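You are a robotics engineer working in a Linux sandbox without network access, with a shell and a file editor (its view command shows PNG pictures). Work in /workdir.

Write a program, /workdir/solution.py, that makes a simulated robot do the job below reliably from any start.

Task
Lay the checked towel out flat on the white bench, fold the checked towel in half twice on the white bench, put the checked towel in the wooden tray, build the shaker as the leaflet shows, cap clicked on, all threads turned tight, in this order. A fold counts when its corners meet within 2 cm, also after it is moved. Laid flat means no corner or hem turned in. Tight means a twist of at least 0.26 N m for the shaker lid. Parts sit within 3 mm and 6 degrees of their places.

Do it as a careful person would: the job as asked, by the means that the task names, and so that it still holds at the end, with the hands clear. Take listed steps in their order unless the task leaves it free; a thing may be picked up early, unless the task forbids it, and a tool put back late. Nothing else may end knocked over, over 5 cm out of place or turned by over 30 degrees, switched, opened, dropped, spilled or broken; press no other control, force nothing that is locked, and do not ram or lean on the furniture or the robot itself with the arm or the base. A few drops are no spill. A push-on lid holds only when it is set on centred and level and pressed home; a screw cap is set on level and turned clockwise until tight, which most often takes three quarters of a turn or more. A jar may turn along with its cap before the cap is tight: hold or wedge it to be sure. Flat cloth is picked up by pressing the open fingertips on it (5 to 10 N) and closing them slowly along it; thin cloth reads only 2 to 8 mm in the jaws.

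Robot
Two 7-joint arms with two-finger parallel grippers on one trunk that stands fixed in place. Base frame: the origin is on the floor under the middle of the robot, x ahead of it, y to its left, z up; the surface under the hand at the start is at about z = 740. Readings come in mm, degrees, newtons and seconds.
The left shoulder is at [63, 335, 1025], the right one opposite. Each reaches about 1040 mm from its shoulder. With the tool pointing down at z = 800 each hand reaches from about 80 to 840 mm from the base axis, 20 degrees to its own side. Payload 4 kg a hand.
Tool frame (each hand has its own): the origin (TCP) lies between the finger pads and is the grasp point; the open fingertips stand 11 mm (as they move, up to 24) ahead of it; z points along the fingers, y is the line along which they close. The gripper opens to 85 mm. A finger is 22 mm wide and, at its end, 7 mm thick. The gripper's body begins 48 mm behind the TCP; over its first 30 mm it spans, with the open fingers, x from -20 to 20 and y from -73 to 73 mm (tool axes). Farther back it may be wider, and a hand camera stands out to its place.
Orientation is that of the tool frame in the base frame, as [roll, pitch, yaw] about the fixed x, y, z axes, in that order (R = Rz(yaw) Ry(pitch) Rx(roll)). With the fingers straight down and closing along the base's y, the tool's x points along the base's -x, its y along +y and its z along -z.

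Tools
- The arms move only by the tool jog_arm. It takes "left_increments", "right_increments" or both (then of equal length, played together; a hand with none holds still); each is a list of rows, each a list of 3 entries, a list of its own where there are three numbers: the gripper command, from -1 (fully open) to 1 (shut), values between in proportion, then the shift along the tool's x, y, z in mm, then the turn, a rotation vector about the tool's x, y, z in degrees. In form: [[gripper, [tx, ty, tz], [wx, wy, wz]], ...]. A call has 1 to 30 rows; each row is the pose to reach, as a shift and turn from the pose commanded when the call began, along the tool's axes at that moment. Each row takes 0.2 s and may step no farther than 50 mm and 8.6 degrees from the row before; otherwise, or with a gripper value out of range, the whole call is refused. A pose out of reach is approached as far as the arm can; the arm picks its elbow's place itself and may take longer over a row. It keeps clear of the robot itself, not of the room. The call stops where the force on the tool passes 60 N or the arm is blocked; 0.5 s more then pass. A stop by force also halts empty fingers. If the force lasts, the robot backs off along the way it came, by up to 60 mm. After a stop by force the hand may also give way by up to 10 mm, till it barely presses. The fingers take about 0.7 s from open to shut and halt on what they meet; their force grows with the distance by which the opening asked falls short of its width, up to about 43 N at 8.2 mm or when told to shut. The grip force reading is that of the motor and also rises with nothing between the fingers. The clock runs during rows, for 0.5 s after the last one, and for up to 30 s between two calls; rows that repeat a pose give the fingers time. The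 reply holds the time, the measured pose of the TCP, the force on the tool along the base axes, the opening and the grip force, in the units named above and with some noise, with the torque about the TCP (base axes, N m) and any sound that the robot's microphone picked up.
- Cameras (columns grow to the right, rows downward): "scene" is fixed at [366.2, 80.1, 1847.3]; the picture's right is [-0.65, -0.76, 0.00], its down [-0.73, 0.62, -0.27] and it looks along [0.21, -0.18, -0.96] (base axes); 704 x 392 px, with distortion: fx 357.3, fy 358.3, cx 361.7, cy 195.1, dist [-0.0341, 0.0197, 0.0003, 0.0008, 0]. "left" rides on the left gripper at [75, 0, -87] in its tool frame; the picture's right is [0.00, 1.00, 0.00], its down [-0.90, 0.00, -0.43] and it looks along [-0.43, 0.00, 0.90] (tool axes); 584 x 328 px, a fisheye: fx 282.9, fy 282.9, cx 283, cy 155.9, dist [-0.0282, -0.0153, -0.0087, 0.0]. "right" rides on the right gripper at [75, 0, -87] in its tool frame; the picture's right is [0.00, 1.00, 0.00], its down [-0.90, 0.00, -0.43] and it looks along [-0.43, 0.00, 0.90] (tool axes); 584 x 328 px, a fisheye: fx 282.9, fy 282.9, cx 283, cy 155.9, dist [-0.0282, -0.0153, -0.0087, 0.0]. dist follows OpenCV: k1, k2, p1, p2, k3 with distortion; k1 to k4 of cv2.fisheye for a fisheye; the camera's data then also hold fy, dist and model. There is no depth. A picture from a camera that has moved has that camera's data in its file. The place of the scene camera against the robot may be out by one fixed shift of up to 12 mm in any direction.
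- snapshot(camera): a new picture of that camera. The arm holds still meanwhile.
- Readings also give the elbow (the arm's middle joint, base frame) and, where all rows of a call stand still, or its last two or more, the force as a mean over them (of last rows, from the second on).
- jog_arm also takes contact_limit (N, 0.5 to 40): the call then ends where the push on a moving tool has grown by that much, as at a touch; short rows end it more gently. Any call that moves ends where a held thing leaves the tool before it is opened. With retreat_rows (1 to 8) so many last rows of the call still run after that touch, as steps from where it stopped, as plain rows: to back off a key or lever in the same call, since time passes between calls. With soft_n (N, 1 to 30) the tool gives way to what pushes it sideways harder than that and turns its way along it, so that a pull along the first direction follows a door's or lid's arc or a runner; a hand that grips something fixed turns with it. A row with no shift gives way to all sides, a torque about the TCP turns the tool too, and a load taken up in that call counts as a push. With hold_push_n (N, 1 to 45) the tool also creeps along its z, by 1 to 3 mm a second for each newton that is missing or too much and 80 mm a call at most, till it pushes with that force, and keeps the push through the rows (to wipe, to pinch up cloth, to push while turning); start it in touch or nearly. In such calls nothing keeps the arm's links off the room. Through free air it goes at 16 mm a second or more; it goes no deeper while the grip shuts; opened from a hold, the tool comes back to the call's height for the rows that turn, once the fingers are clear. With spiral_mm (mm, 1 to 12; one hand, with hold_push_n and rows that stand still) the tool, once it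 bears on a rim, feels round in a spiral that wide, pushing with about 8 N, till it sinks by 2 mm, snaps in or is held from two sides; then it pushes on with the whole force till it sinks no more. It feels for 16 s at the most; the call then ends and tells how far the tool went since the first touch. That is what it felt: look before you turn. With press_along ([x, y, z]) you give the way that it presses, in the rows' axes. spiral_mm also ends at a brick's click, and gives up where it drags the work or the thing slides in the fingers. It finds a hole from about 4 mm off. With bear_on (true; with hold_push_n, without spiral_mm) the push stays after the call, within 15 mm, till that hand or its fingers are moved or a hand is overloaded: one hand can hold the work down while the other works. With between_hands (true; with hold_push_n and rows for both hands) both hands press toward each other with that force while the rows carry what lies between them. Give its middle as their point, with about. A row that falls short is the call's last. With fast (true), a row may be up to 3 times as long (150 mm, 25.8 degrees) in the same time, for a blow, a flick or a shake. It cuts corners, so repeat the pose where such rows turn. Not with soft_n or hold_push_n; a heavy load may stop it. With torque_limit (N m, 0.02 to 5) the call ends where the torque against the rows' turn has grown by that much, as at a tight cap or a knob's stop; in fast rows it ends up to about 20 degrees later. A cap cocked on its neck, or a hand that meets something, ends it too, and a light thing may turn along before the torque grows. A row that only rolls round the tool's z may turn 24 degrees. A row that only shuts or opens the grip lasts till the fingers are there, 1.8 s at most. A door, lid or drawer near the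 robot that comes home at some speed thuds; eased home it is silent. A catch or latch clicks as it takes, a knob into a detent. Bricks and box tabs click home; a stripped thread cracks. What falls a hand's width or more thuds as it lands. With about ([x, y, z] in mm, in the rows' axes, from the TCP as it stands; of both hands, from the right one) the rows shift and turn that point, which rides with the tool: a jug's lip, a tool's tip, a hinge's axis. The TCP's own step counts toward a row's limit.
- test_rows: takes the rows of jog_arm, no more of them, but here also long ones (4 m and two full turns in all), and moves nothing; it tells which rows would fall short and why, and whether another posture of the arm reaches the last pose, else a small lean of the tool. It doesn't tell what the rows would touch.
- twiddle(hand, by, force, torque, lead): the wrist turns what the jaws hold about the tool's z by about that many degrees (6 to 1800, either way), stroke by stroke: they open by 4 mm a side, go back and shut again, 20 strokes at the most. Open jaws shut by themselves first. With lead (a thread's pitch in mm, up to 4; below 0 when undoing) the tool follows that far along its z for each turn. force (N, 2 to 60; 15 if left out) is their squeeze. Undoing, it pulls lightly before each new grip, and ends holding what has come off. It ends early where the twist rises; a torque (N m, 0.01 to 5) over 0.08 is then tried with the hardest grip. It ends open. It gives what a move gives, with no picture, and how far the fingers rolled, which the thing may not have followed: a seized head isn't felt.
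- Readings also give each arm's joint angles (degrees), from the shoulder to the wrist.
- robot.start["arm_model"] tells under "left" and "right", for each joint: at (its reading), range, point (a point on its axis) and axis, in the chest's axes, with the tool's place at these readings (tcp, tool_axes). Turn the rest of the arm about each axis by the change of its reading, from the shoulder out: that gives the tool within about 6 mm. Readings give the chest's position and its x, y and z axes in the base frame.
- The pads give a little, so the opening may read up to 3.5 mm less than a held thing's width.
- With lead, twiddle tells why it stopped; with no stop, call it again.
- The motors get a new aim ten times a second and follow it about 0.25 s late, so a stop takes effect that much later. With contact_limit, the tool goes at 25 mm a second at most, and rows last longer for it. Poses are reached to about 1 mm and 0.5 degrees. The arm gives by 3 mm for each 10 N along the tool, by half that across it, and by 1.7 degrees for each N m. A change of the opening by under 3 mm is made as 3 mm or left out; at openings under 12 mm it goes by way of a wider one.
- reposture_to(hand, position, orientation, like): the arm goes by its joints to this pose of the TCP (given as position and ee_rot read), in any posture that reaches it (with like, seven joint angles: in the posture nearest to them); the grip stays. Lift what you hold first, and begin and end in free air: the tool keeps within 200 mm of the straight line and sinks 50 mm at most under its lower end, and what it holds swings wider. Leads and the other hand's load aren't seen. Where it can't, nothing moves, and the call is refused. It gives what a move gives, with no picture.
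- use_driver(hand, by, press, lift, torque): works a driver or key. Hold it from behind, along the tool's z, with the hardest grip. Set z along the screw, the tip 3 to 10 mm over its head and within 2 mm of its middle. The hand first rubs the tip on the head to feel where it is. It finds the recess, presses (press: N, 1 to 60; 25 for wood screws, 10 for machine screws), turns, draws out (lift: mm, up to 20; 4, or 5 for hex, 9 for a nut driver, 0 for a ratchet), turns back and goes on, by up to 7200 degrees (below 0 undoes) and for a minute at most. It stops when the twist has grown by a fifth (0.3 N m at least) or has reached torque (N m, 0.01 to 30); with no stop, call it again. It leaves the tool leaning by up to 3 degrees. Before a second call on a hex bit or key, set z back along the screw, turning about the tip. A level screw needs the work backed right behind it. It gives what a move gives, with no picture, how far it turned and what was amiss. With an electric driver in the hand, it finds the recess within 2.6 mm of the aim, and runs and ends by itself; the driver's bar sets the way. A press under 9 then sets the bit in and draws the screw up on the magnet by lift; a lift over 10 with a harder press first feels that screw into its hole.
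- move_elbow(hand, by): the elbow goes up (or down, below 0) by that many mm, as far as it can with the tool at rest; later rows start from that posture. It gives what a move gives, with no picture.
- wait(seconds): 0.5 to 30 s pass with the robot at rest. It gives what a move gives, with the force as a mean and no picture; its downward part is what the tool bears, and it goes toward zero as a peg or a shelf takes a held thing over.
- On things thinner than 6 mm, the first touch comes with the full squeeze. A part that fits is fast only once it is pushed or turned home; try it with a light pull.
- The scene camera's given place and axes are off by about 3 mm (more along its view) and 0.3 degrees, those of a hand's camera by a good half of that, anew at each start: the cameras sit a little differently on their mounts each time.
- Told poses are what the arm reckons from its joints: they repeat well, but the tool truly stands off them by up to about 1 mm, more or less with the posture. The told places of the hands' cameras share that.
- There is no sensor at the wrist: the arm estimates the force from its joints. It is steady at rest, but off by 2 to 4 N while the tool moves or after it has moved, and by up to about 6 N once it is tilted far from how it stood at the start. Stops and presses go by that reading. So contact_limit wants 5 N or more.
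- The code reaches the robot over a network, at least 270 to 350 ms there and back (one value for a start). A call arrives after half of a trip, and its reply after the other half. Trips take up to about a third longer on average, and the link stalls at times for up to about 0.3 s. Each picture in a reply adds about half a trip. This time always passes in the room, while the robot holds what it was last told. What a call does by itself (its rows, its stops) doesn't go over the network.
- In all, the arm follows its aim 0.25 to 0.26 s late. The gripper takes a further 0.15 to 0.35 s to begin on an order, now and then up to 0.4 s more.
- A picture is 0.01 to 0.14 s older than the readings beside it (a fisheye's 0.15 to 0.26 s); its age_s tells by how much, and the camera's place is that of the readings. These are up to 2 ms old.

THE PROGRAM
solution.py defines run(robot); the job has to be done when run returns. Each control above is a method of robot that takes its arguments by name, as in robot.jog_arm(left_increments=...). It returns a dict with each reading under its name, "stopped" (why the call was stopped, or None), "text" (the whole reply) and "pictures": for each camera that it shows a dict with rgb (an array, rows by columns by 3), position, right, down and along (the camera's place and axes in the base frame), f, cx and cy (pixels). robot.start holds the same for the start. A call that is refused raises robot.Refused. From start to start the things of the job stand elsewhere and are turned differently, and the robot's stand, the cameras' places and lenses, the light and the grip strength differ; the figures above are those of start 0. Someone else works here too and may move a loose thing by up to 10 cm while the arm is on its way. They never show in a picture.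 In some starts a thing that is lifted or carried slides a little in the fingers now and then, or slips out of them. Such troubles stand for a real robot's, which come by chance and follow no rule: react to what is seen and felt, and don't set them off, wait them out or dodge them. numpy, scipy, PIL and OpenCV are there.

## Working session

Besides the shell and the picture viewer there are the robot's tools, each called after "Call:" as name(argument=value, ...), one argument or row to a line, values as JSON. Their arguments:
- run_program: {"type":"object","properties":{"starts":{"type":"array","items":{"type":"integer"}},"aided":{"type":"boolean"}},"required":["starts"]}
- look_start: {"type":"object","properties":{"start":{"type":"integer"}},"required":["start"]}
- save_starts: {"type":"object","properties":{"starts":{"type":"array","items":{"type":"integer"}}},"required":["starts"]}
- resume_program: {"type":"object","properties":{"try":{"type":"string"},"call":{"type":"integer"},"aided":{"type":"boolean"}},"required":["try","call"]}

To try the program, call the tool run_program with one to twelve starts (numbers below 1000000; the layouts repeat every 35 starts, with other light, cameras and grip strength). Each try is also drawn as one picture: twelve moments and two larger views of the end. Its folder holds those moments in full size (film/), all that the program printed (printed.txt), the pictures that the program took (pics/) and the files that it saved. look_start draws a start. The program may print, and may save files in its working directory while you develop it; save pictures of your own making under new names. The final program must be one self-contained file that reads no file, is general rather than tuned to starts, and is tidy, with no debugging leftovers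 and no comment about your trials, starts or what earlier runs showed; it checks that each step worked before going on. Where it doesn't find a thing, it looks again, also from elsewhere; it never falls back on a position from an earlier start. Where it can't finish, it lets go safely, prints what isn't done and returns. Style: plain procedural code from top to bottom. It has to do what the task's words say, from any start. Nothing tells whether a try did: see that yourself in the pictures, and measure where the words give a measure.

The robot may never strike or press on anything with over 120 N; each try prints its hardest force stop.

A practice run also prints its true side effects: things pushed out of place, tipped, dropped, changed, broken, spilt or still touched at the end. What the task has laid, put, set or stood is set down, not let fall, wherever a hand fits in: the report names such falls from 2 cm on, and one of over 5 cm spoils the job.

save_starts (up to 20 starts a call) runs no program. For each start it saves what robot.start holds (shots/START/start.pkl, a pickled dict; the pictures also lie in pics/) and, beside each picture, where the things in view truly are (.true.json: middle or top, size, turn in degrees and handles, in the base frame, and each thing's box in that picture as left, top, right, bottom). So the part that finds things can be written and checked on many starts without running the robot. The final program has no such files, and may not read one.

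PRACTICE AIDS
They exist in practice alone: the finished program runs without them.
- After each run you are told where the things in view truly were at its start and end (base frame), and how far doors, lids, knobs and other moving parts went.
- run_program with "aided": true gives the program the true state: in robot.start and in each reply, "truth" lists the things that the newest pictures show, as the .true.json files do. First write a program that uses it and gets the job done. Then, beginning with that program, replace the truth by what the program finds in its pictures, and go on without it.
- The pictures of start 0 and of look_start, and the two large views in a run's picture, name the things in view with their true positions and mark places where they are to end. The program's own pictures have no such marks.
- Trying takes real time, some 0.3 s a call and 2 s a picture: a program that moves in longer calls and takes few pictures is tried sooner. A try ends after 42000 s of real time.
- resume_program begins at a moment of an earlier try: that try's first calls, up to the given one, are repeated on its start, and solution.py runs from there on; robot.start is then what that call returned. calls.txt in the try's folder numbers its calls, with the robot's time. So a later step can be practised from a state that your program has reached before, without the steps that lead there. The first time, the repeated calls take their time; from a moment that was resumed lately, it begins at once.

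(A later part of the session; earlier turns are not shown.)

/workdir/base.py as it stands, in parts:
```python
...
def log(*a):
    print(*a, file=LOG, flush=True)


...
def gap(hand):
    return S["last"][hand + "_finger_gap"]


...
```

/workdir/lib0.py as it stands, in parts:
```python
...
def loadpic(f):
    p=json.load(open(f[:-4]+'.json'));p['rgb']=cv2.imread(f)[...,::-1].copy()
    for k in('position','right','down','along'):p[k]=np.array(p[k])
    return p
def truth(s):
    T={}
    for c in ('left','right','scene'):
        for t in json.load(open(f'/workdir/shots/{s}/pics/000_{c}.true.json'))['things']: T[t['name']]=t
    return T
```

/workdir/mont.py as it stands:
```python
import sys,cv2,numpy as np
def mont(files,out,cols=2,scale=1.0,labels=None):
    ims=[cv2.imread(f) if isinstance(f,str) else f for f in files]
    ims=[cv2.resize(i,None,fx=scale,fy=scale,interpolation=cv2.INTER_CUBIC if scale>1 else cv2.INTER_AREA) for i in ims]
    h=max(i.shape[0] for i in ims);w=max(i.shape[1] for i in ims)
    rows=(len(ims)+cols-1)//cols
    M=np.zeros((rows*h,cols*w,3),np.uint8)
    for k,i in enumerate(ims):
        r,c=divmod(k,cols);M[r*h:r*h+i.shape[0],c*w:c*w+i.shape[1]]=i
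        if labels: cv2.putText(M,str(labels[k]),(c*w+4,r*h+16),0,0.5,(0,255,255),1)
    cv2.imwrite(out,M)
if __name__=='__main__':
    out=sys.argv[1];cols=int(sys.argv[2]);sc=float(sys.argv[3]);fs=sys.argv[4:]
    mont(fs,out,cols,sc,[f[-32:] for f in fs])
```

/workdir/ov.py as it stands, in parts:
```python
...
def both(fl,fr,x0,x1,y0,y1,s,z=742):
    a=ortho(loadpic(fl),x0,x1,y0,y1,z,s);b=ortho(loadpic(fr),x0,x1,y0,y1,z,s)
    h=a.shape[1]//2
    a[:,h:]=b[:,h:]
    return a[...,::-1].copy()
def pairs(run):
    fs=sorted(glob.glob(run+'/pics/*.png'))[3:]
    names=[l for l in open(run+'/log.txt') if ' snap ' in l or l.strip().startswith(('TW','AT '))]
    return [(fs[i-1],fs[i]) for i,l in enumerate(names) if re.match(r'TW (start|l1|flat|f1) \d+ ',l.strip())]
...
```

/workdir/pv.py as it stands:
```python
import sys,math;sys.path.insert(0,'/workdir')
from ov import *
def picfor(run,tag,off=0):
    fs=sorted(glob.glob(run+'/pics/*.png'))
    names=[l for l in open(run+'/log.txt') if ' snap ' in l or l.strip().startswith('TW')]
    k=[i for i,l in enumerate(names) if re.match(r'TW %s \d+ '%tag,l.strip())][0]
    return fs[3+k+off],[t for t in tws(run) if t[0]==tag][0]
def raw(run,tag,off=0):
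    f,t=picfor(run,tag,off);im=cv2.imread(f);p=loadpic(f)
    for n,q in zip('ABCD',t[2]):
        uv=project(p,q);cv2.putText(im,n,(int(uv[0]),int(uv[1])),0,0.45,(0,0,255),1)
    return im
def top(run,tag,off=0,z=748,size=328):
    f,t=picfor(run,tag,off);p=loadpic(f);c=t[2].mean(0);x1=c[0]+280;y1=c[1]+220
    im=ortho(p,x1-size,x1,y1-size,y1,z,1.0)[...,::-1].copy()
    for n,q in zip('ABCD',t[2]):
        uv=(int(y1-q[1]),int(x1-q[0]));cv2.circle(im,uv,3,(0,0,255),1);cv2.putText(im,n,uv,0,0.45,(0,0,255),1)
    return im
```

```bash
cd /workdir && python sm2.py runs/026_start{0,11,12,14,24,7,9} | cut -c1-170 | grep -v "f2 laid\|f2 open\|c shut\|far free\|f2 pinned"; sed -n 168,235p t20.py | cut -c1-240
```

```text
== 26_start0 flat 1.0 286 315 454 444; f1 AD 1,8 BC 1,14 [ scoop 2.3 ] [ corner 1.3 ]
   f2 A-C 22,34,11 D-C 106,70,-3 B-C -1,6 max 127 [ corner 2.3 ]
   t pinched A-C 25,33,13 D-C 112,59,0 B-C -1,9 max 126
   t laid A-C -33,-109,-28 D-C 49,-105,-28 B-C 68,-70 max 119
   stowed A-C -33,-109,-29 D-C 48,-105,-29 B-C 68,-70 max 119
== 6_start11 flat 1.0 296 315 448 457; f1 AD 3,10 BC 1,12 [ scoop 2.5 ] [ corner 2.5 ]
   f2 A-C -6,-1,9 D-C -7,-42,-4 B-C -1,-1 max 43 [ corner 3.2 ]
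   t pinched A-C -6,-1,8 D-C -7,-44,-2 B-C -1,-1 max 44
   t laid A-C -7,2,18 D-C 1,-43,-2 B-C -1,-4 max 49
   stowed A-C -7,2,19 D-C 1,-43,-2 B-C -1,-4 max 50
== 6_start12 flat 0.94 289 314 426 422; f1 AD 3,5 BC 0,11 [ scoop 1.9 ] [ corner 2.3 ]
   f2 A-C 9,-11,19 D-C 6,-17,11 B-C 7,6 max 27 [ corner 0.0 ]
   t pinched A-C 4,-19,9 D-C 7,-17,9 B-C 6,7 max 28
    !! raise RuntimeError("lost")
    !! RuntimeError: lost
== 6_start14 flat 1.0 302 315 456 435; f1 AD 3,7 BC 0,8 [ scoop 6.4 ] [ corner 2.4 ]
   f2 A-C -7,-28,-10 D-C 2,-43,-13 B-C -1,3 max 47
    !! e from after the stop) (hand on the other arm); the commanded pose is now the measured one
    !! ): the arm was blocked (hand on the other arm); the commanded pose is now the measured one [ corner 41.2 ]
   t pinched A-C -6,-26,-12 D-C 5,-41,-17 B-C 1,3 max 46
    !! e from after the stop) (hand on the other arm); the commanded pose is now the measured one
    !! arm can: row 2 (row 2: the arm would meet the other arm; short by 14.0 mm and 2.0 degrees)
    !! raise RuntimeError("lost")
    !! RuntimeError: lost
== 6_start24 flat 0.99 292 313 438 444; f1 AD 3,8 BC 1,14 [ scoop 1.7 ] [ corner 2.5 ]
   f2 A-C 12,9,29 D-C -2,-9,0 B-C -1,6 max 36 [ corner 0.0 ]
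   t pinched A-C 3,9,9 D-C -2,-9,1 B-C -2,5 max 20
    !! raise RuntimeError("lost")
    !! RuntimeError: lost
== 26_start7 flat 0.97 296 314 415 437; f1 AD 3,9 BC -1,14 [ scoop 2.1 ] [ corner 2.5 ]
   f2 A-C 10,1,23 D-C 6,-8,15 B-C 12,3 max 28 [ corner 0.0 ]
   t pinched A-C 8,-2,25 D-C 5,-9,14 B-C 17,2 max 38
    !! raise RuntimeError("lost")
    !! RuntimeError: lost
== 26_start9 flat 0.98 310 313 444 448; f1 AD 7,9 BC -1,10 [ scoop 2.0 ] [ corner 1.6 ]
   f2 A-C 177,212,-1 D-C 18,47,4 B-C 2,-10 max 282 [ corner 1.2 ]
   t pinched A-C 179,210,0 D-C 19,47,5 B-C 1,-11 max 283
   t laid A-C 20,272,13 D-C -22,10,1 B-C 93,283 max 298
   stowed A-C 19,274,11 D-C -22,10,1 B-C 89,286 max 299


def stow(o, v, T, c0, e, n, edge):
    t = tru('linen tray', S['robot'].start)
    tc = np.array(t['top'][:2]); a = heading(t['yaw'] + 90)[:2]
    S['psi'] = 0
    if v['how'] == 'spine':
        sp = c0 + e * 118 + n * 157
        press('right', sp - n * v['back'], 25, 12, keep=True)
        under_grip('left', sp, -n, side_pose('left', np.r_[sp, 750], -v['L']), v['b'], 0, 54, 16)
        tw('t pinched', 'left')
        move('right', pos('right') + [0, 0, 30], step=15); move('right', pos('right') + [0, -150, 150])
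        d = np.array([-a[1], a[0]]); end = tc + d * (82 - v['b']); t0 = tip('left')[:2]
        AIM['left'] = (0, (-v['L'], 0, 0))
        def bez(s, _):
            k = np.linalg.norm(end - t0) / 3
            q = (1 - s) ** 3 * t0 + 3 * s * (1 - s) ** 2 * (t0 + [0, k * 0.5]) + 3 * s * s * (1 - s) * (end - d * k * 1.8) + s ** 3 * end
            return np.r_[q, 750 + 62 * min(1, s * 6, (1 - s) * 5 + 0.12)]
        sweep({'left': bez}, 24, {'left': t['yaw'] + 90}, {'left': (-15, 0, 0)})
        way = d
    else:
        hem = T[:, 0].min()
        if v['how'] == 'push':
            p = c0 + e * 226 + n * 78
            dist = hem - (edge - 26)
            at = lambda x, z: (*tip_pose('right', np.array([x, p[1], z]), 0, Z0, 70), 70)
            play({'right': [at(p[0] + 28, 800), at(p[0] + 28, 770), at(p[0] + 28, 750), at(p[0] + 28, 742), at(p[0] + 28, 742)] + [at(x, 742) for x in np.linspace(p[0] + 28, p[0] + 11 - dist, 12)] + [at(p[0] + 11 - dist, 742), at(p[0] + 18 
            T = tw('t pushed', 'right')[:, :2]
            hem = T[:, 0].min()
        y = T[:, 1].mean() + v['gy']
        room = edge - hem - 3
        log('   >> room', room)
        if room < 3: raise RuntimeError('no overhang')
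        if v['back']: press('right', np.array([hem + v['back'], y - 15]), 20, 10, keep=True)
        else: move('right', pos('right') + [30, -150, 100])
        r = rotv([0, -v['L'], 0]) @ down(-90)
        move('left', np.array([edge + 10, y + 60, 880]), r, 80)
        under_grip('left', np.array([hem, y]), np.array([1., 0]), r, v['b'], room, 80, 8)
        tw('t pinched', 'left')
        if v['back']: move('right', pos('right') + [0, 0, 30], step=15); move('right', pos('right') + [30, -190, 150])
        AIM['left'] = (-90, (0, -v['L'], 0))
        t0 = tip('left')
        sweep({'left': trail([t0[0] + 170, t0[1], 1005], 0.8)}, 14, bases={'left': Z0})
        way = -a if tc[0] > 520 else a
        sweep({'left': straight(np.r_[tc - way * 112, 1005])}, 14, {'left': t['yaw']})
        tw('t hang', 'scene')
        sweep({'left': straight(np.r_[tc - way * 112, 975])}, 3)
        sweep({'left': trail(np.r_[tc + way * (113 - v['b']), 757], 1.3)}, 18, bases={'left': (0, 15 * way[0], 0)})
    tw('t laid', 'left')
    t, r = tip('left'), rot('left')
    side = np.sign(r[:2, 1] @ way)
    play({'left': [by_finger(t + np.r_[way, 0] * min(10, g * 0.5), r, g, -side) for g in (13, 13, 20, 26, 26)] + [by_finger(t + np.r_[way * (10 + 3 * k), 9 * k], r, 26, -side) for k in range(1, 7)]})
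    q = np.r_[tc + [0, 40], 990]
    move('left', q, lean('left', q, -90), 85)
    tw('stowed', 'left')


def towel(robot):
    S1 = (44, 34, 2, 0.5)
    V = lambda bite, h, lean, over, wipe, press, pin, up, how, hem2, back, L, b, gy: dict(hem=(20, 46), un=0, hang=28, sc=S1, inl=22, zl=758, leanl=15, bite=bite, h=h, lean=lean, over=over, wipe=wipe, press=press, pin=pin, up=up, how=how, h
    P0, P1, P3 = (), (205,), (205, 120, 35)
    v = {0: V(27, 0.75, 40, (0, 4), 14, P0, 1, 1, 'push', 15, 75, 33, 22, 78), 9: V(27, 0.75, 40, (0, 4), 14, P3, 1, 1, 'push', 15, 0, 33, 22, 55), 24: V(27, 0.75, 40, (0, 4), 0, P1, 1, 4, 'push', 15, 75, 30, 22, 55),
         1: V(27, 0.65, 40, (0, 4), 14, P3, 1, 4, 'push', 15, 0, 33, 24, 78), 12: V(27, 0.75, 30, (0, 4), 0, P0, 0, 4, 'edge', -12, 75, 33, 22, 78), 7: V(27, 0.65, 40, (0, 4), 14, P3, 1, 1, 'edge', -12, 75, 38, 24, 55),
         27: V(27, 0.85, 40, (0, 4), 14, P1, 1, 1, 'edge', -16, 75, 33, 22, 55), 14: V(27, 0.75, 40, (0, 4), 0, P3, 0, 4, 'edge', -12, 65, 33, 24, 78), 2: V(27, 0.75, 40, (0, 4), 14, P3, 1, 1, 'push', 15, 75, 33, 22, 78),
         20: V(27, 0.75, 40, (0, 4), 14, P3, 1, 1, 'spine', 30, 75, 35, 26, 0), 11: V(27, 0.65, 40, (0, 4), 14, P0, 1, 1, 'spine', 20, 75, 28, 26, 0), 17: V(27, 0.75, 40, (0, 4), 0, P1, 1, 4, 'spine', 30, 80, 35, 34, 0)}[which(robot)]
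    o = np.array(tru('white bench')['top'][:2])
    T, edge = unfold(o, v)
    T = fold1(o, v, T, edge)
```

```bash
cd /workdir && python - <<'E'
from pv import *
from scipy.spatial.transform import Rotation as Rot
for s in (0,24,27,14,20,17,1):
    run=f'runs/029_start{s}'
    tip={};out={}
    for l in open(run+'/log.txt'):
        m=re.match(r'\d+ t \S+ w\d+ (\w) (\[.*?\]) (\[.*?\]) F.* gap (\S+)',l)
        if m:
            p=np.array(json.loads(m[2]));r=Rot.from_euler('xyz',json.loads(m[3]),degrees=True).as_matrix();tip[m[1]]=p+24*r[:,2]
        m=re.match(r'\s+TW (.*) (\d+) (\[\[.*\]\]) (\S+) (\S+)',l)
        if m and m[1].startswith(('f2','c shut')): out[m[1]]=(np.array(json.loads(m[3])),dict(tip))
    C0=out['f2 top'][0][2]
    print(s)
    for k,(T,t) in out.items():
        if k in('c shut','f2 top','f2 laid','f2 open','f2'): print('  ',k,'C',T[2]-C0,'B',T[1]-C0,'tip',(t['l']-C0).round(),'A',T[0]-C0,'D',T[3]-C0,'|A-tip| %d %d'%(np.linalg.norm((T[0]-t['l'])[1:]),np.linalg.norm((T[3]-t['l'])[1:])))
E
```

```text
0
   c shut C [ -14 -129   -6] B [ -14 -122   -8] tip [-11. 153.   2.] A [-29 165  22] D [-35 163  21] |A-tip| 23 21
   f2 top C [0 0 0] B [ 0  6 -3] tip [ 37. 183. 120.] A [ 18 184 143] D [ 12 183 140] |A-tip| 22 19
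   f2 laid C [ -4 -27  -2] B [ -4 -20  -4] tip [16. 26. 10.] A [-3 13 30] D [-9 15 25] |A-tip| 24 18
   f2 open C [ -5 -24  -1] B [ -5 -17  -3] tip [-30.  31.  61.] A [1 2 8] D [-11   1   1] |A-tip| 60 66
   f2 C [ -5 -24  -1] B [ -5 -17  -3] tip [120. 188. 164.] A [1 3 6] D [-11   1   0] |A-tip| 243 248
24
   c shut C [   2 -136   -6] B [   2 -129   -9] tip [  7. 137.   7.] A [  5 140  10] D [ -2 152  36] |A-tip| 4 32
   f2 top C [0 0 0] B [ 0  6 -2] tip [ 58. 169. 124.] A [ 56 170 128] D [ 46 169 155] |A-tip| 4 31
   f2 laid C [  0 -20  -7] B [ -1 -14 -10] tip [18. 24. 13.] A [15 22 17] D [ 6  6 38] |A-tip| 4 31
   f2 open C [  0 -21  -7] B [ -1 -15 -10] tip [-28.  29.  67.] A [-1  0 11] D [ -1 -14  -7] |A-tip| 63 86
   f2 C [ -2 -19  -8] B [ -3 -13 -11] tip [123. 179. 166.] A [-7 -4  1] D [ -2 -12  -8] |A-tip| 246 258
27
   c shut C [  -7 -137   -1] B [  -4 -132   -3] tip [-36. 142.   1.] A [-40 153  28] D [-49 153  33] |A-tip| 29 34
   f2 top C [0 0 0] B [ 4  4 -2] tip [ 26. 181. 119.] A [ 27 181 152] D [ 14 180 151] |A-tip| 32 31
   f2 laid C [ 0 -9  0] B [ 4 -5 -2] tip [16. 25.  6.] A [17  7 32] D [ 3  7 31] |A-tip| 31 31
   f2 open C [ 0 -9  0] B [ 4 -5 -3] tip [-29.  31.  60.] A [ 2 -3  5] D [-2 -7  0] |A-tip| 64 71
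   f2 C [ 0 -9 -1] B [ 4 -5 -4] tip [121. 188. 162.] A [ 1 -3  1] D [-2 -7 -1] |A-tip| 249 254
14
   c shut C [ -24 -119  -31] B [ -24 -111  -32] tip [-22. 160.   6.] A [-30 172  26] D [-33 170  25] |A-tip| 23 22
   f2 top C [0 0 0] B [-1  3 -1] tip [ 33. 166. 124.] A [ 20 166 145] D [ 17 165 142] |A-tip| 21 18
   f2 laid C [  3 -19   0] B [  2 -16  -1] tip [15. 25. 14.] A [ 3 12 33] D [ 0 14 29] |A-tip| 22 18
   f2 open C [  0 -16   0] B [ -2 -13  -1] tip [-32.  30.  66.] A [-9  1  2] D [-10   4   1] |A-tip| 70 70
   f2 C [  0 -16   0] B [ -2 -13  -1] tip [121. 185. 166.] A [-10   0   2] D [-10   3   1] |A-tip| 247 246
20
   c shut C [ -22 -129   -2] B [ -22 -123   -4] tip [-26. 154.   5.] A [-31 168  30] D [-34 166  28] |A-tip| 28 25
   f2 top C [0 0 0] B [ 0  5 -2] tip [ 33. 176. 121.] A [ 20 176 148] D [ 20 175 144] |A-tip| 26 22
   f2 laid C [ -2 -18   0] B [ -2 -13  -2] tip [15. 26.  7.] A [ 2 11 30] D [ 2 12 26] |A-tip| 27 23
   f2 open C [ -5 -15  -2] B [ -5 -10  -4] tip [-32.  30.  30.] A [-3 -6  0] D [-4 -3  0] |A-tip| 47 44
   f2 C [ -6 -15  -1] B [-5 -9 -3] tip [119. 189. 164.] A [-6 -4  0] D [-7 -1 -1] |A-tip| 252 251
17
   c shut C [ -11 -137    0] B [ -11 -130   -3] tip [-28. 145.   5.] A [-34 158  29] D [-37 156  28] |A-tip| 27 25
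   f2 top C [0 0 0] B [ 1  5 -2] tip [ 32. 171. 121.] A [ 22 171 148] D [ 19 170 146] |A-tip| 26 24
   f2 laid C [  0 -13   0] B [ 1 -7 -2] tip [16. 25.  9.] A [ 5 11 32] D [ 3 13 28] |A-tip| 27 22
   f2 open C [  0 -12  -1] B [ 1 -7 -3] tip [-30.  31.  33.] A [10 -3  6] D [ 2 -5  0] |A-tip| 43 49
   f2 C [  0 -12  -1] B [ 1 -7 -3] tip [-29.  37.  42.] A [10 -3  6] D [ 2 -5  0] |A-tip| 53 59
1
   c shut C [ -22 -127   -2] B [ -22 -121   -4] tip [-36. 157.   2.] A [-48 153  -5] D [-58 167  21] |A-tip| 7 21
   f2 top C [0 0 0] B [-1  2 -2] tip [ 18. 183. 121.] A [  5 184 113] D [ -6 183 143] |A-tip| 7 22
   f2 laid C [  4 -22   0] B [  2 -20  -2] tip [14. 28. 10.] A [ 2 33  5] D [-9 16 27] |A-tip| 7 20
   f2 open C [  4 -22   0] B [  2 -20  -2] tip [-31.  33.  60.] A [-4 17 18] D [-12  -4   1] |A-tip| 44 69
   f2 C [  3 -22  -2] B [  2 -20  -3] tip [114. 197. 164.] A [-5 13 16] D [-12  -4  -2] |A-tip| 235 260
```

```bash
cd /workdir
python - <<'E'
from pv import *
ims=[];lab=[]
for run in ['runs/029_start20','runs/029_start12','runs/029_start22','runs/029_start1']:
    s=int(run.split('start')[-1]);b=truth(s)['white bench']
    print(s,b['top'],b['yaw'])
    a,c=pairs(run)[0];o=b['top']
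    ims.append(both(a,c,o[0]-420,o[0]+260,o[1]-325-380,o[1]-325+380,1.5));lab.append(s)
mont(ims,'/tmp/m.png',2,1.3,lab)
print(sorted(set(round(truth(s)['white bench']['yaw'],1) for s in range(35) if 'white bench' in truth(s))))
print(list(truth(0)))
E
```

```text
20 [580.0, 160.0, 740.0] -90.0
12 [680.0, 210.0, 740.0] -90.0
22 [680.0, 160.0, 740.0] -90.0
1 [730.0, 210.0, 740.0] -90.0
[-90.0]
['checked towel', 'white bench', 'linen tray', 'shaker bottle', 'wire mixing ball', 'strainer', 'carry ring', 'shaker lid', 'spout cap', 'grey draining board', 'wooden tray']
```

View /tmp/m.png

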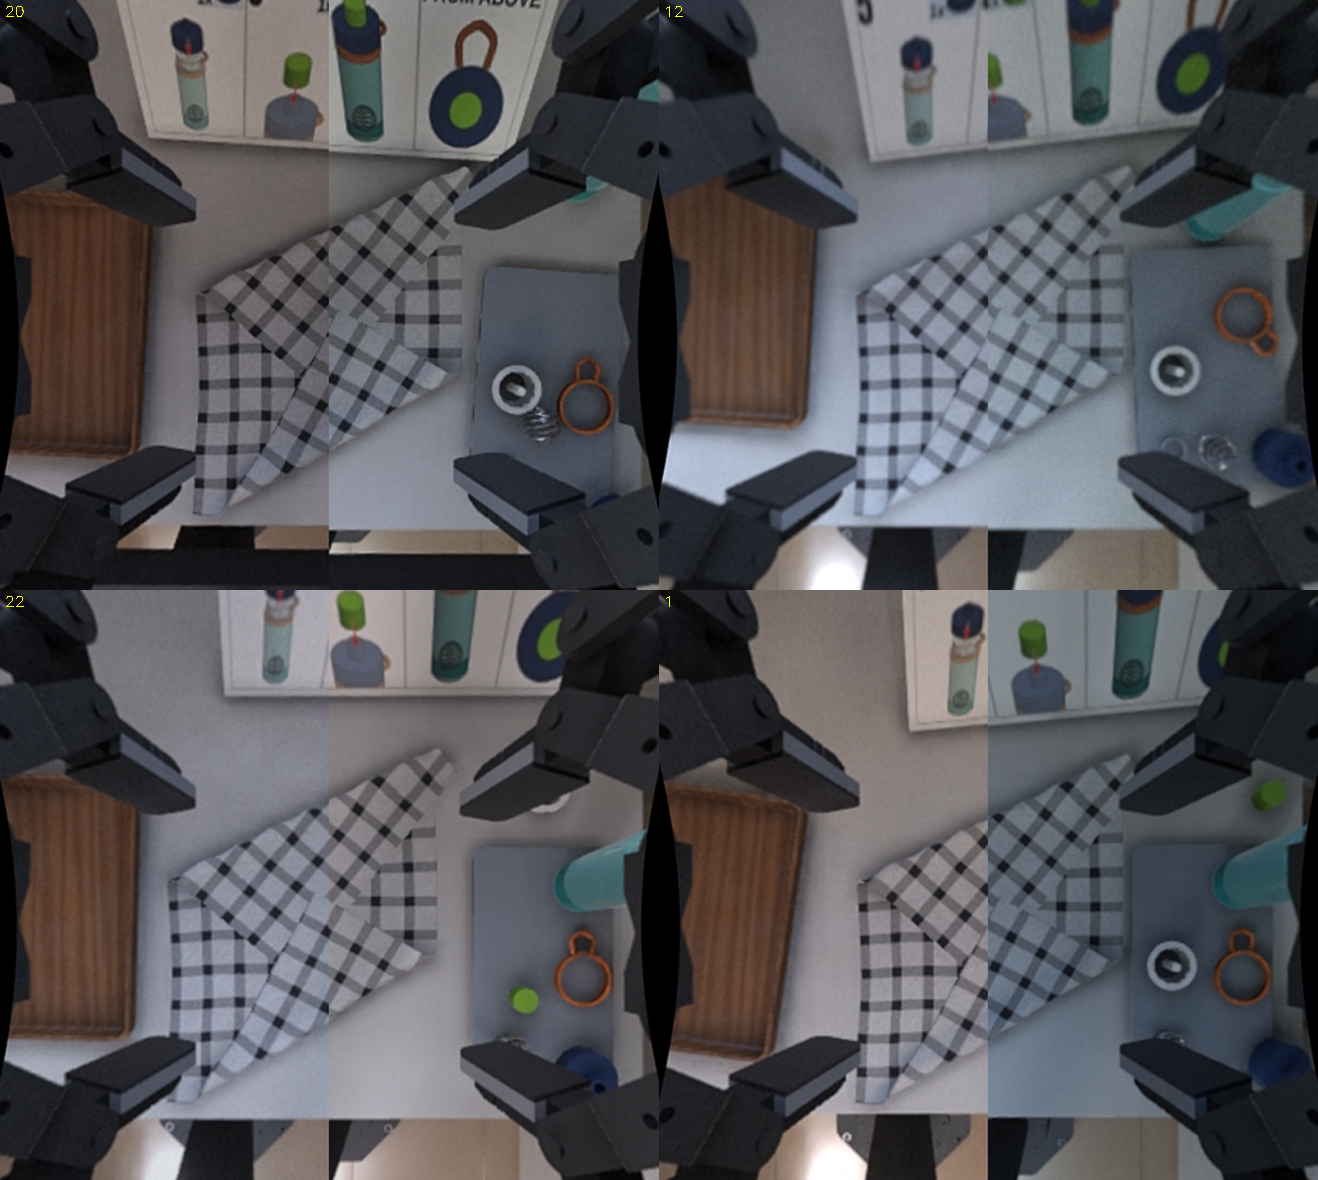

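```bash
cd /workdir && python - <<'E'
from lib0 import *
for s in range(35):
    T=truth(s);o=np.array(T['white bench']['top'][:2])
    def f(n):
        t=T.get(n)
        if not t: return '-'
        c=np.array(t.get('centre') or t['top'])[:2]-o
        return '%d,%d'%tuple(c)+('/t%d'%t['tilt'] if t.get('tilt',0)>4 else '')
    b=T.get('grey draining board')
    print(s,*o.astype(int),*[k+':'+f(n) for k,n in (('B','shaker bottle'),('w','wire mixing ball'),('s','strainer'),('r','carry ring'),('l','shaker lid'),('c','spout cap'))],'brd',f('grey draining board'),b and int(b['yaw']))
print(truth(0)['strainer']);print(truth(0)['shaker lid']);print(truth(0)['linen tray'])
E
```

```text
0 680 210 B:-24,-648 w:-239,-536 s:-149,-533 r:-147,-617 l:-271,-670/t10 c:-17,-566 brd -147,-575 -88
1 730 210 B:-80,-608 w:-260,-528 s:-170,-528 r:-172,-612 l:-284,-652/t12 c:18,-643 brd -170,-570 -90
2 730 110 B:-62,-626 w:-260,-528 s:-170,-528 r:-172,-612 l:-303,-593 c:-258,-672 brd -170,-570 -90
3 730 210 B:-41,-631 w:-260,-528 s:-170,-528 r:-172,-612 l:-282,-654/t12 c:-269,-453 brd -170,-570 -90
4 680 210 B:59,-580/t57 w:-259,-624/t66 s:-170,-528 r:-192,-637 l:-316,-628/t11 c:-83,-628 brd -170,-570 -90
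5 730 160 B:-80,-608 w:-329,-536 s:-170,-528 r:-172,-612 l:-268,-612 c:53,-595 brd -170,-570 -90
6 680 210 B:-27,-646 w:-236,-461 s:-157,-539 r:-156,-623 l:-263,-678/t17 c:-72,-537 brd -156,-581 -88
7 680 210 B:-62,-599 w:-294,-542 s:-177,-529 r:-179,-613 l:-276,-612 c:-92,-530 brd -177,-571 -91
8 730 210 B:43,-634/t90 w:-231,-544 s:38,-550 r:-172,-612 l:-313,-655/t9 c:-93,-594 brd -170,-570 -90
9 630 110 B:-29,-617 w:-251,-525 s:-161,-525 r:-162,-609 l:-259,-609 c:-76,-525 brd -161,-567 -90
10 630 210 B:-61,-609 w:-260,-528 s:-170,-528 r:-172,-612 l:-308,-657/t9 c:17,-566 brd -170,-570 -90
11 630 110 B:-80,-561 w:-292,-563 s:-170,-528 r:-172,-612 l:-287,-655/t11 c:33,-600 brd -170,-570 -90
12 680 210 B:12,-578 w:-250,-577 s:-163,-531 r:-113,-621 l:-258,-654 c:-334,-585 brd -161,-573 -87
13 630 210 B:77,-647/t90 w:-260,-528 s:1,-575 r:-172,-612 l:-268,-612 c:-334,-683 brd -170,-570 -90
14 630 210 B:51,-663 w:-260,-528 s:-170,-528 r:63,-570 l:-321,-589/t11 c:-267,-676 brd -170,-570 -90
15 730 160 B:-80,-608 w:26,-571 s:-170,-528 r:-172,-612 l:-286,-659/t11 c:-85,-528 brd -170,-570 -90
16 680 160 B:-45,-629 w:-261,-528 s:-171,-527 r:-171,-611 l:-313,-653/t9 c:-23,-566/t21 brd -170,-569 -89
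17 580 110 B:-85,-615 w:-265,-534 s:16,-612 r:-176,-619 l:-273,-618 c:48,-534 brd -175,-577 -90
18 730 260 B:18,-597 w:-262,-429 s:-168,-540 r:-139,-638 l:-280,-670/t13 c:-83,-540 brd -168,-582 -90
19 680 160 B:-80,-608 w:-289,-447 s:-181,-590 r:27,-587 l:-268,-612 c:-85,-528 brd -170,-570 -90
20 580 160 B:57,-613 w:-221,-563/t95 s:-182,-535 r:-190,-618 l:-335,-652/t9 c:-312,-554 brd -185,-576 -94
21 680 160 B:16,-605 w:-226,-635 s:-191,-544 r:-299,-631 l:-89,-618 c:-162,-678/t21 brd -190,-586 -89
22 680 160 B:-80,-608 w:-260,-528 s:25,-567 r:-172,-612 l:-291,-611 c:-206,-543 brd -170,-570 -90
23 680 110 B:-47,-628 w:-260,-528 s:-170,-528 r:-151,-644 l:-264,-640 c:-332,-541 brd -170,-570 -90
24 630 160 B:-80,-608 w:-260,-528 s:17,-548 r:-163,-614 l:-255,-617 c:50,-627 brd -170,-570 -90
25 730 160 B:-69,-559 w:-256,-556 s:-170,-528 r:-172,-612 l:-295,-653/t10 c:37,-589 brd -170,-570 -90
26 730 160 B:-83,-551 w:-258,-525 s:-168,-525 r:-172,-645 l:-308,-599/t16 c:19,-554 brd -168,-567 -90
27 730 260 B:-84,-609 w:-266,-535 s:-176,-532 r:-175,-616 l:-326,-608/t11 c:98,-618 brd -175,-574 -88
28 680 160 B:-38,-651 w:-244,-531 s:-155,-536 r:-146,-631 l:-257,-614 c:-45,-562 brd -157,-578 -93
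29 730 260 B:59,-568/t65 w:-302,-540 s:-170,-528 r:-172,-612 l:-265,-658/t14 c:81,-622 brd -170,-570 -90
30 580 210 B:-81,-628 w:-259,-443 s:4,-530 r:-165,-643 l:-268,-612 c:-186,-547 brd -170,-570 -90
31 680 160 B:-41,-615 w:-260,-528 s:-170,-528 r:-172,-612 l:-285,-661/t11 c:-183,-676 brd -170,-570 -90
32 730 260 B:-84,-615 w:34,-571 s:-176,-537 r:-205,-635 l:-311,-649/t11 c:-236,-545 brd -175,-579 -89
33 730 110 B:61,-546/t63 w:-260,-528 s:-170,-528 r:-126,-614 l:-275,-658/t14 c:14,-644 brd -170,-570 -90
34 730 260 B:-53,-591 w:-260,-528 s:-170,-528 r:-197,-654/t16 l:-308,-625/t13 c:-4,-652 brd -170,-570 -90
{'name': 'strainer', 'centre': [531.0, -323.0, 767.0], 'size': [52.0, 49.0, 39.0], 'yaw': -88.0, 'tilt': 0, 'foot_top_z': [748.0, 787.0], 'box': [419, 162, 436, 178]}
{'name': 'shaker lid', 'centre': [409.0, -460.0, 764.0], 'size': [60.0, 60.0, 38.0], 'yaw': -154.0, 'tilt': 10, 'foot_top_z': [738.0, 789.0], 'box': [473, 163, 493, 183]}
{'name': 'linen tray', 'top': [576.0, 215.0, 746.0], 'size': [208.0, 278.0], 'yaw': -75.0}
```

```bash
cd /workdir && python - <<'E'
from pv import *
ims=[];lab=[]
for s in (3,4,8,16,18,21,29,34):
    run=f'runs/027_start{s}'
    fs=sorted(glob.glob(run+'/pics/*.png'))[3:]
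    ims+=fs[:2];lab+=[s,s]
mont(ims,'/tmp/m.png',4,0.8,lab)
E
```

```text
(no output)
```

View /tmp/m.png

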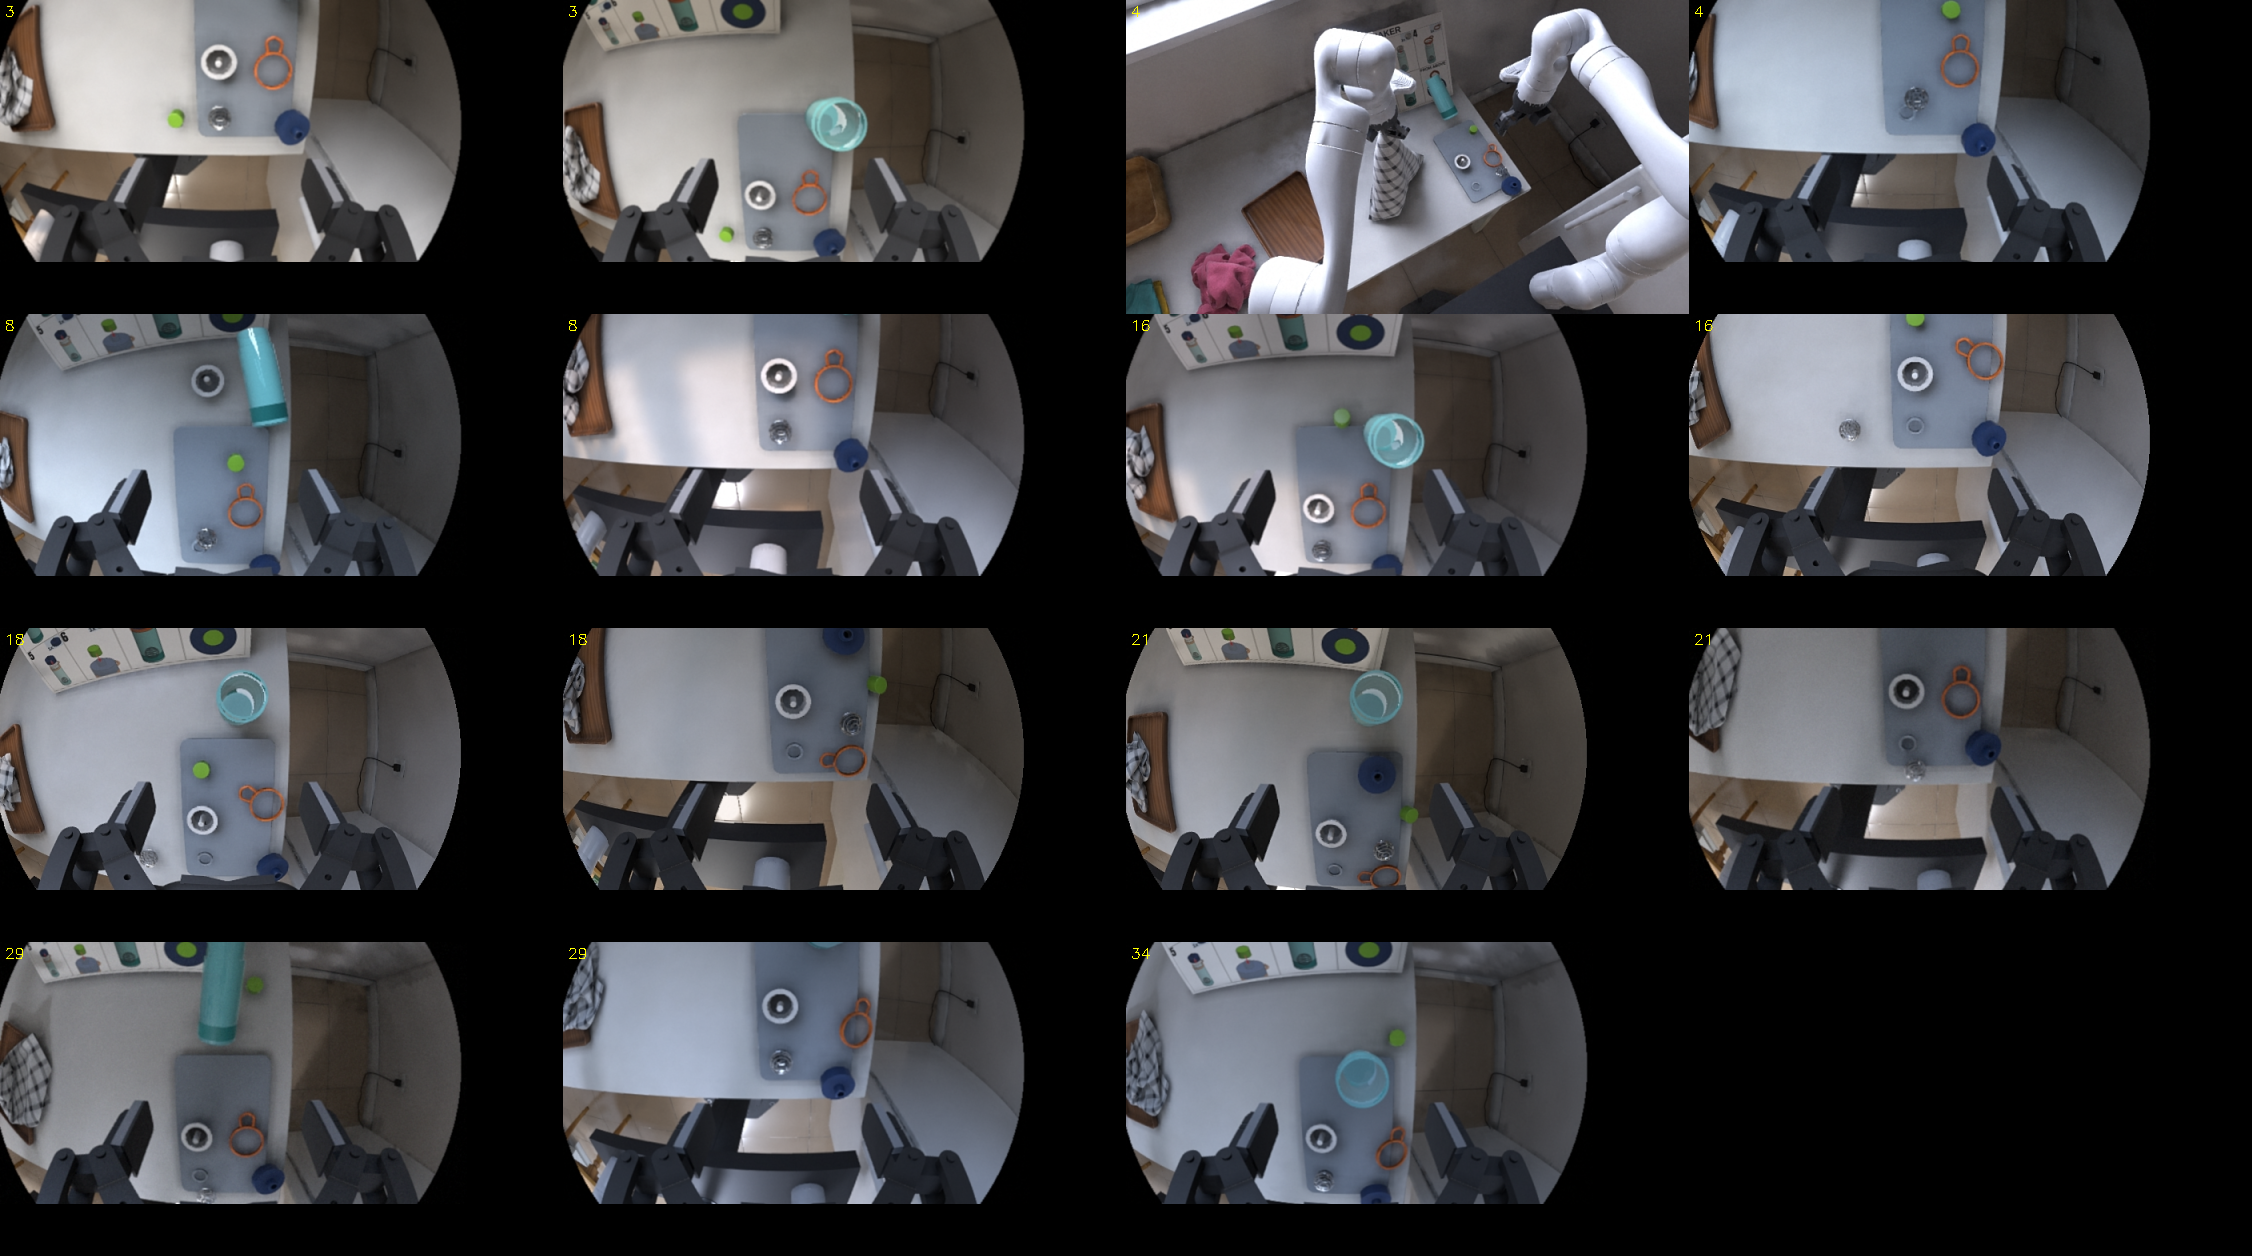

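```bash
cd /workdir && cat > ds.py <<'E'
import sys,glob,re,json,os,numpy as np,cv2
sys.path.insert(0,'/workdir')
from lib0 import loadpic,truth
from mont import mont
def items(run):
    fs=sorted(glob.glob(run+'/pics/*.png'))[3:];k=0;gap={'l':85,'r':85};out=[]
    for l in open(run+'/log.txt'):
        m=re.match(r'\d+ t \S+ w\d+ (\w) .* gap (\S+)',l)
        if m: gap[m[1]]=float(m[2])
        if ' snap ' in l or re.match(r'\s+(TW|AT) ',l):
            if k>=len(fs): break
            f=fs[k];k+=1;d=dict(f=f,gap=gap.get(f.split('_')[-1][0],85),run=run,s=int(run.split('start')[-1]),name=None,tag=None)
            m=re.match(r'\s+AT \d+ (.*) (\[.*?\]) (\S+) (\S+) (\[.*?\]) (\S+)',l)
            if m: d.update(name=m[1],c=np.array(json.loads(m[2])),tilt=float(m[3]),yaw=float(m[4]),ft=json.loads(m[5]),seen=m[6]=='True')
            m=re.match(r'\s+TW (.*) (\d+) (\[\[.*\]\]) (\S+) (\S+)',l)
            if m: d.update(tag=m[1],T=np.array(json.loads(m[3])),open=float(m[4]))
            out.append(d)
    return out
def pic(d):
    p=loadpic(d['f']);p['gap']=d['gap'];return p
def pair(run,tag):
    I=items(run);k=[i for i,d in enumerate(I) if d['tag']==tag]
    return ([pic(I[k[0]-1]),pic(I[k[0]])],I[k[0]]) if k else (None,None)
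E
python - <<'E'
from ds import *
I=items('runs/027_start18')
for d in I: print(d['f'][-14:],d['name'],d.get('c'),d.get('ft'),d['gap'],np.round(loadpic(d['f'])['position']))
mont([d['f'] for d in I[3:]],'/tmp/m.png',4,0.7,[str(d['name']) for d in I[3:]])
E
```

```text
/019_right.png shaker lid [ 450. -410.  764.] [737.0, 792.0] 85.3 [ 614. -279. 1096.]
/021_right.png shaker bottle [ 748. -337.  815.] [740.0, 890.0] 85.3 [ 710. -319. 1117.]
/024_right.png shaker bottle [ 748. -337.  815.] [740.0, 890.0] 85.3 [ 815. -336. 1082.]
/034_right.png shaker bottle [581. -60. 815.] [740.0, 890.0] 85.0 [ 654.  -60. 1077.]
s/039_left.png None None None 58.0 [572.  60. 782.]
/040_right.png shaker bottle [581. -60. 815.] [740.0, 890.0] 85.0 [ 654.  -60. 1077.]
/043_right.png wire mixing ball [ 468. -169.  759.] [740.0, 778.0] 60.1 [ 542. -169. 1017.]
/048_right.png None None None 37.4 [ 655.  -58. 1001.]
/051_right.png wire mixing ball [580. -60. 764.] [744.0, 784.0] 52.9 [ 655.  -60. 1077.]
/054_right.png strainer [ 562. -280.  767.] [748.0, 787.0] 23.8 [ 637. -280. 1016.]
/059_right.png None None None 9.4 [ 657.  -62. 1030.]
/064_right.png strainer [583. -61. 888.] [868.0, 907.0] 15.5 [ 655.  -60. 1078.]
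/066_right.png carry ring [ 591. -378.  752.] [748.0, 756.0] 79.6 [ 667. -377. 1016.]
/073_right.png None None None 60.1 [ 644.  -17. 1006.]
/075_right.png None None None 60.1 [644. -17. 971.]
/079_right.png carry ring [589. -49. 868.] [864.0, 872.0] 71.6 [ 643.  -18. 1076.]
/081_right.png shaker lid [ 450. -410.  764.] [737.0, 792.0] 80.6 [ 526. -409. 1017.]
/090_right.png shaker lid [ 532. -182.  759.] [740.0, 778.0] 79.9 [ 605. -175.  965.]
/095_right.png None None None 59.0 [ 655.  -60. 1010.]
/099_right.png shaker lid [581. -60. 901.] [882.0, 920.0] 59.0 [656. -59. 994.]
/102_right.png shaker lid [581. -58. 893.] [874.0, 912.0] 73.4 [653. -68. 989.]
/104_right.png shaker lid [581. -58. 893.] [874.0, 912.0] 76.3 [ 653.  -68. 1076.]
/106_right.png spout cap [ 647. -280.  758.] [748.0, 768.0] 48.2 [ 720. -279. 1018.]
/114_right.png spout cap [ 531. -175.  750.] [740.0, 760.0] 47.9 [ 604. -174.  966.]
/119_right.png None None None 26.6 [ 655.  -59. 1037.]
/123_right.png spout cap [582. -54. 908.] [898.0, 918.0] 26.6 [ 656.  -52. 1015.]
/126_right.png spout cap [581. -56. 908.] [897.0, 918.0] 40.0 [ 654.  -56. 1072.]
s/129_left.png None None None 85.3 [564. 155. 837.]
```

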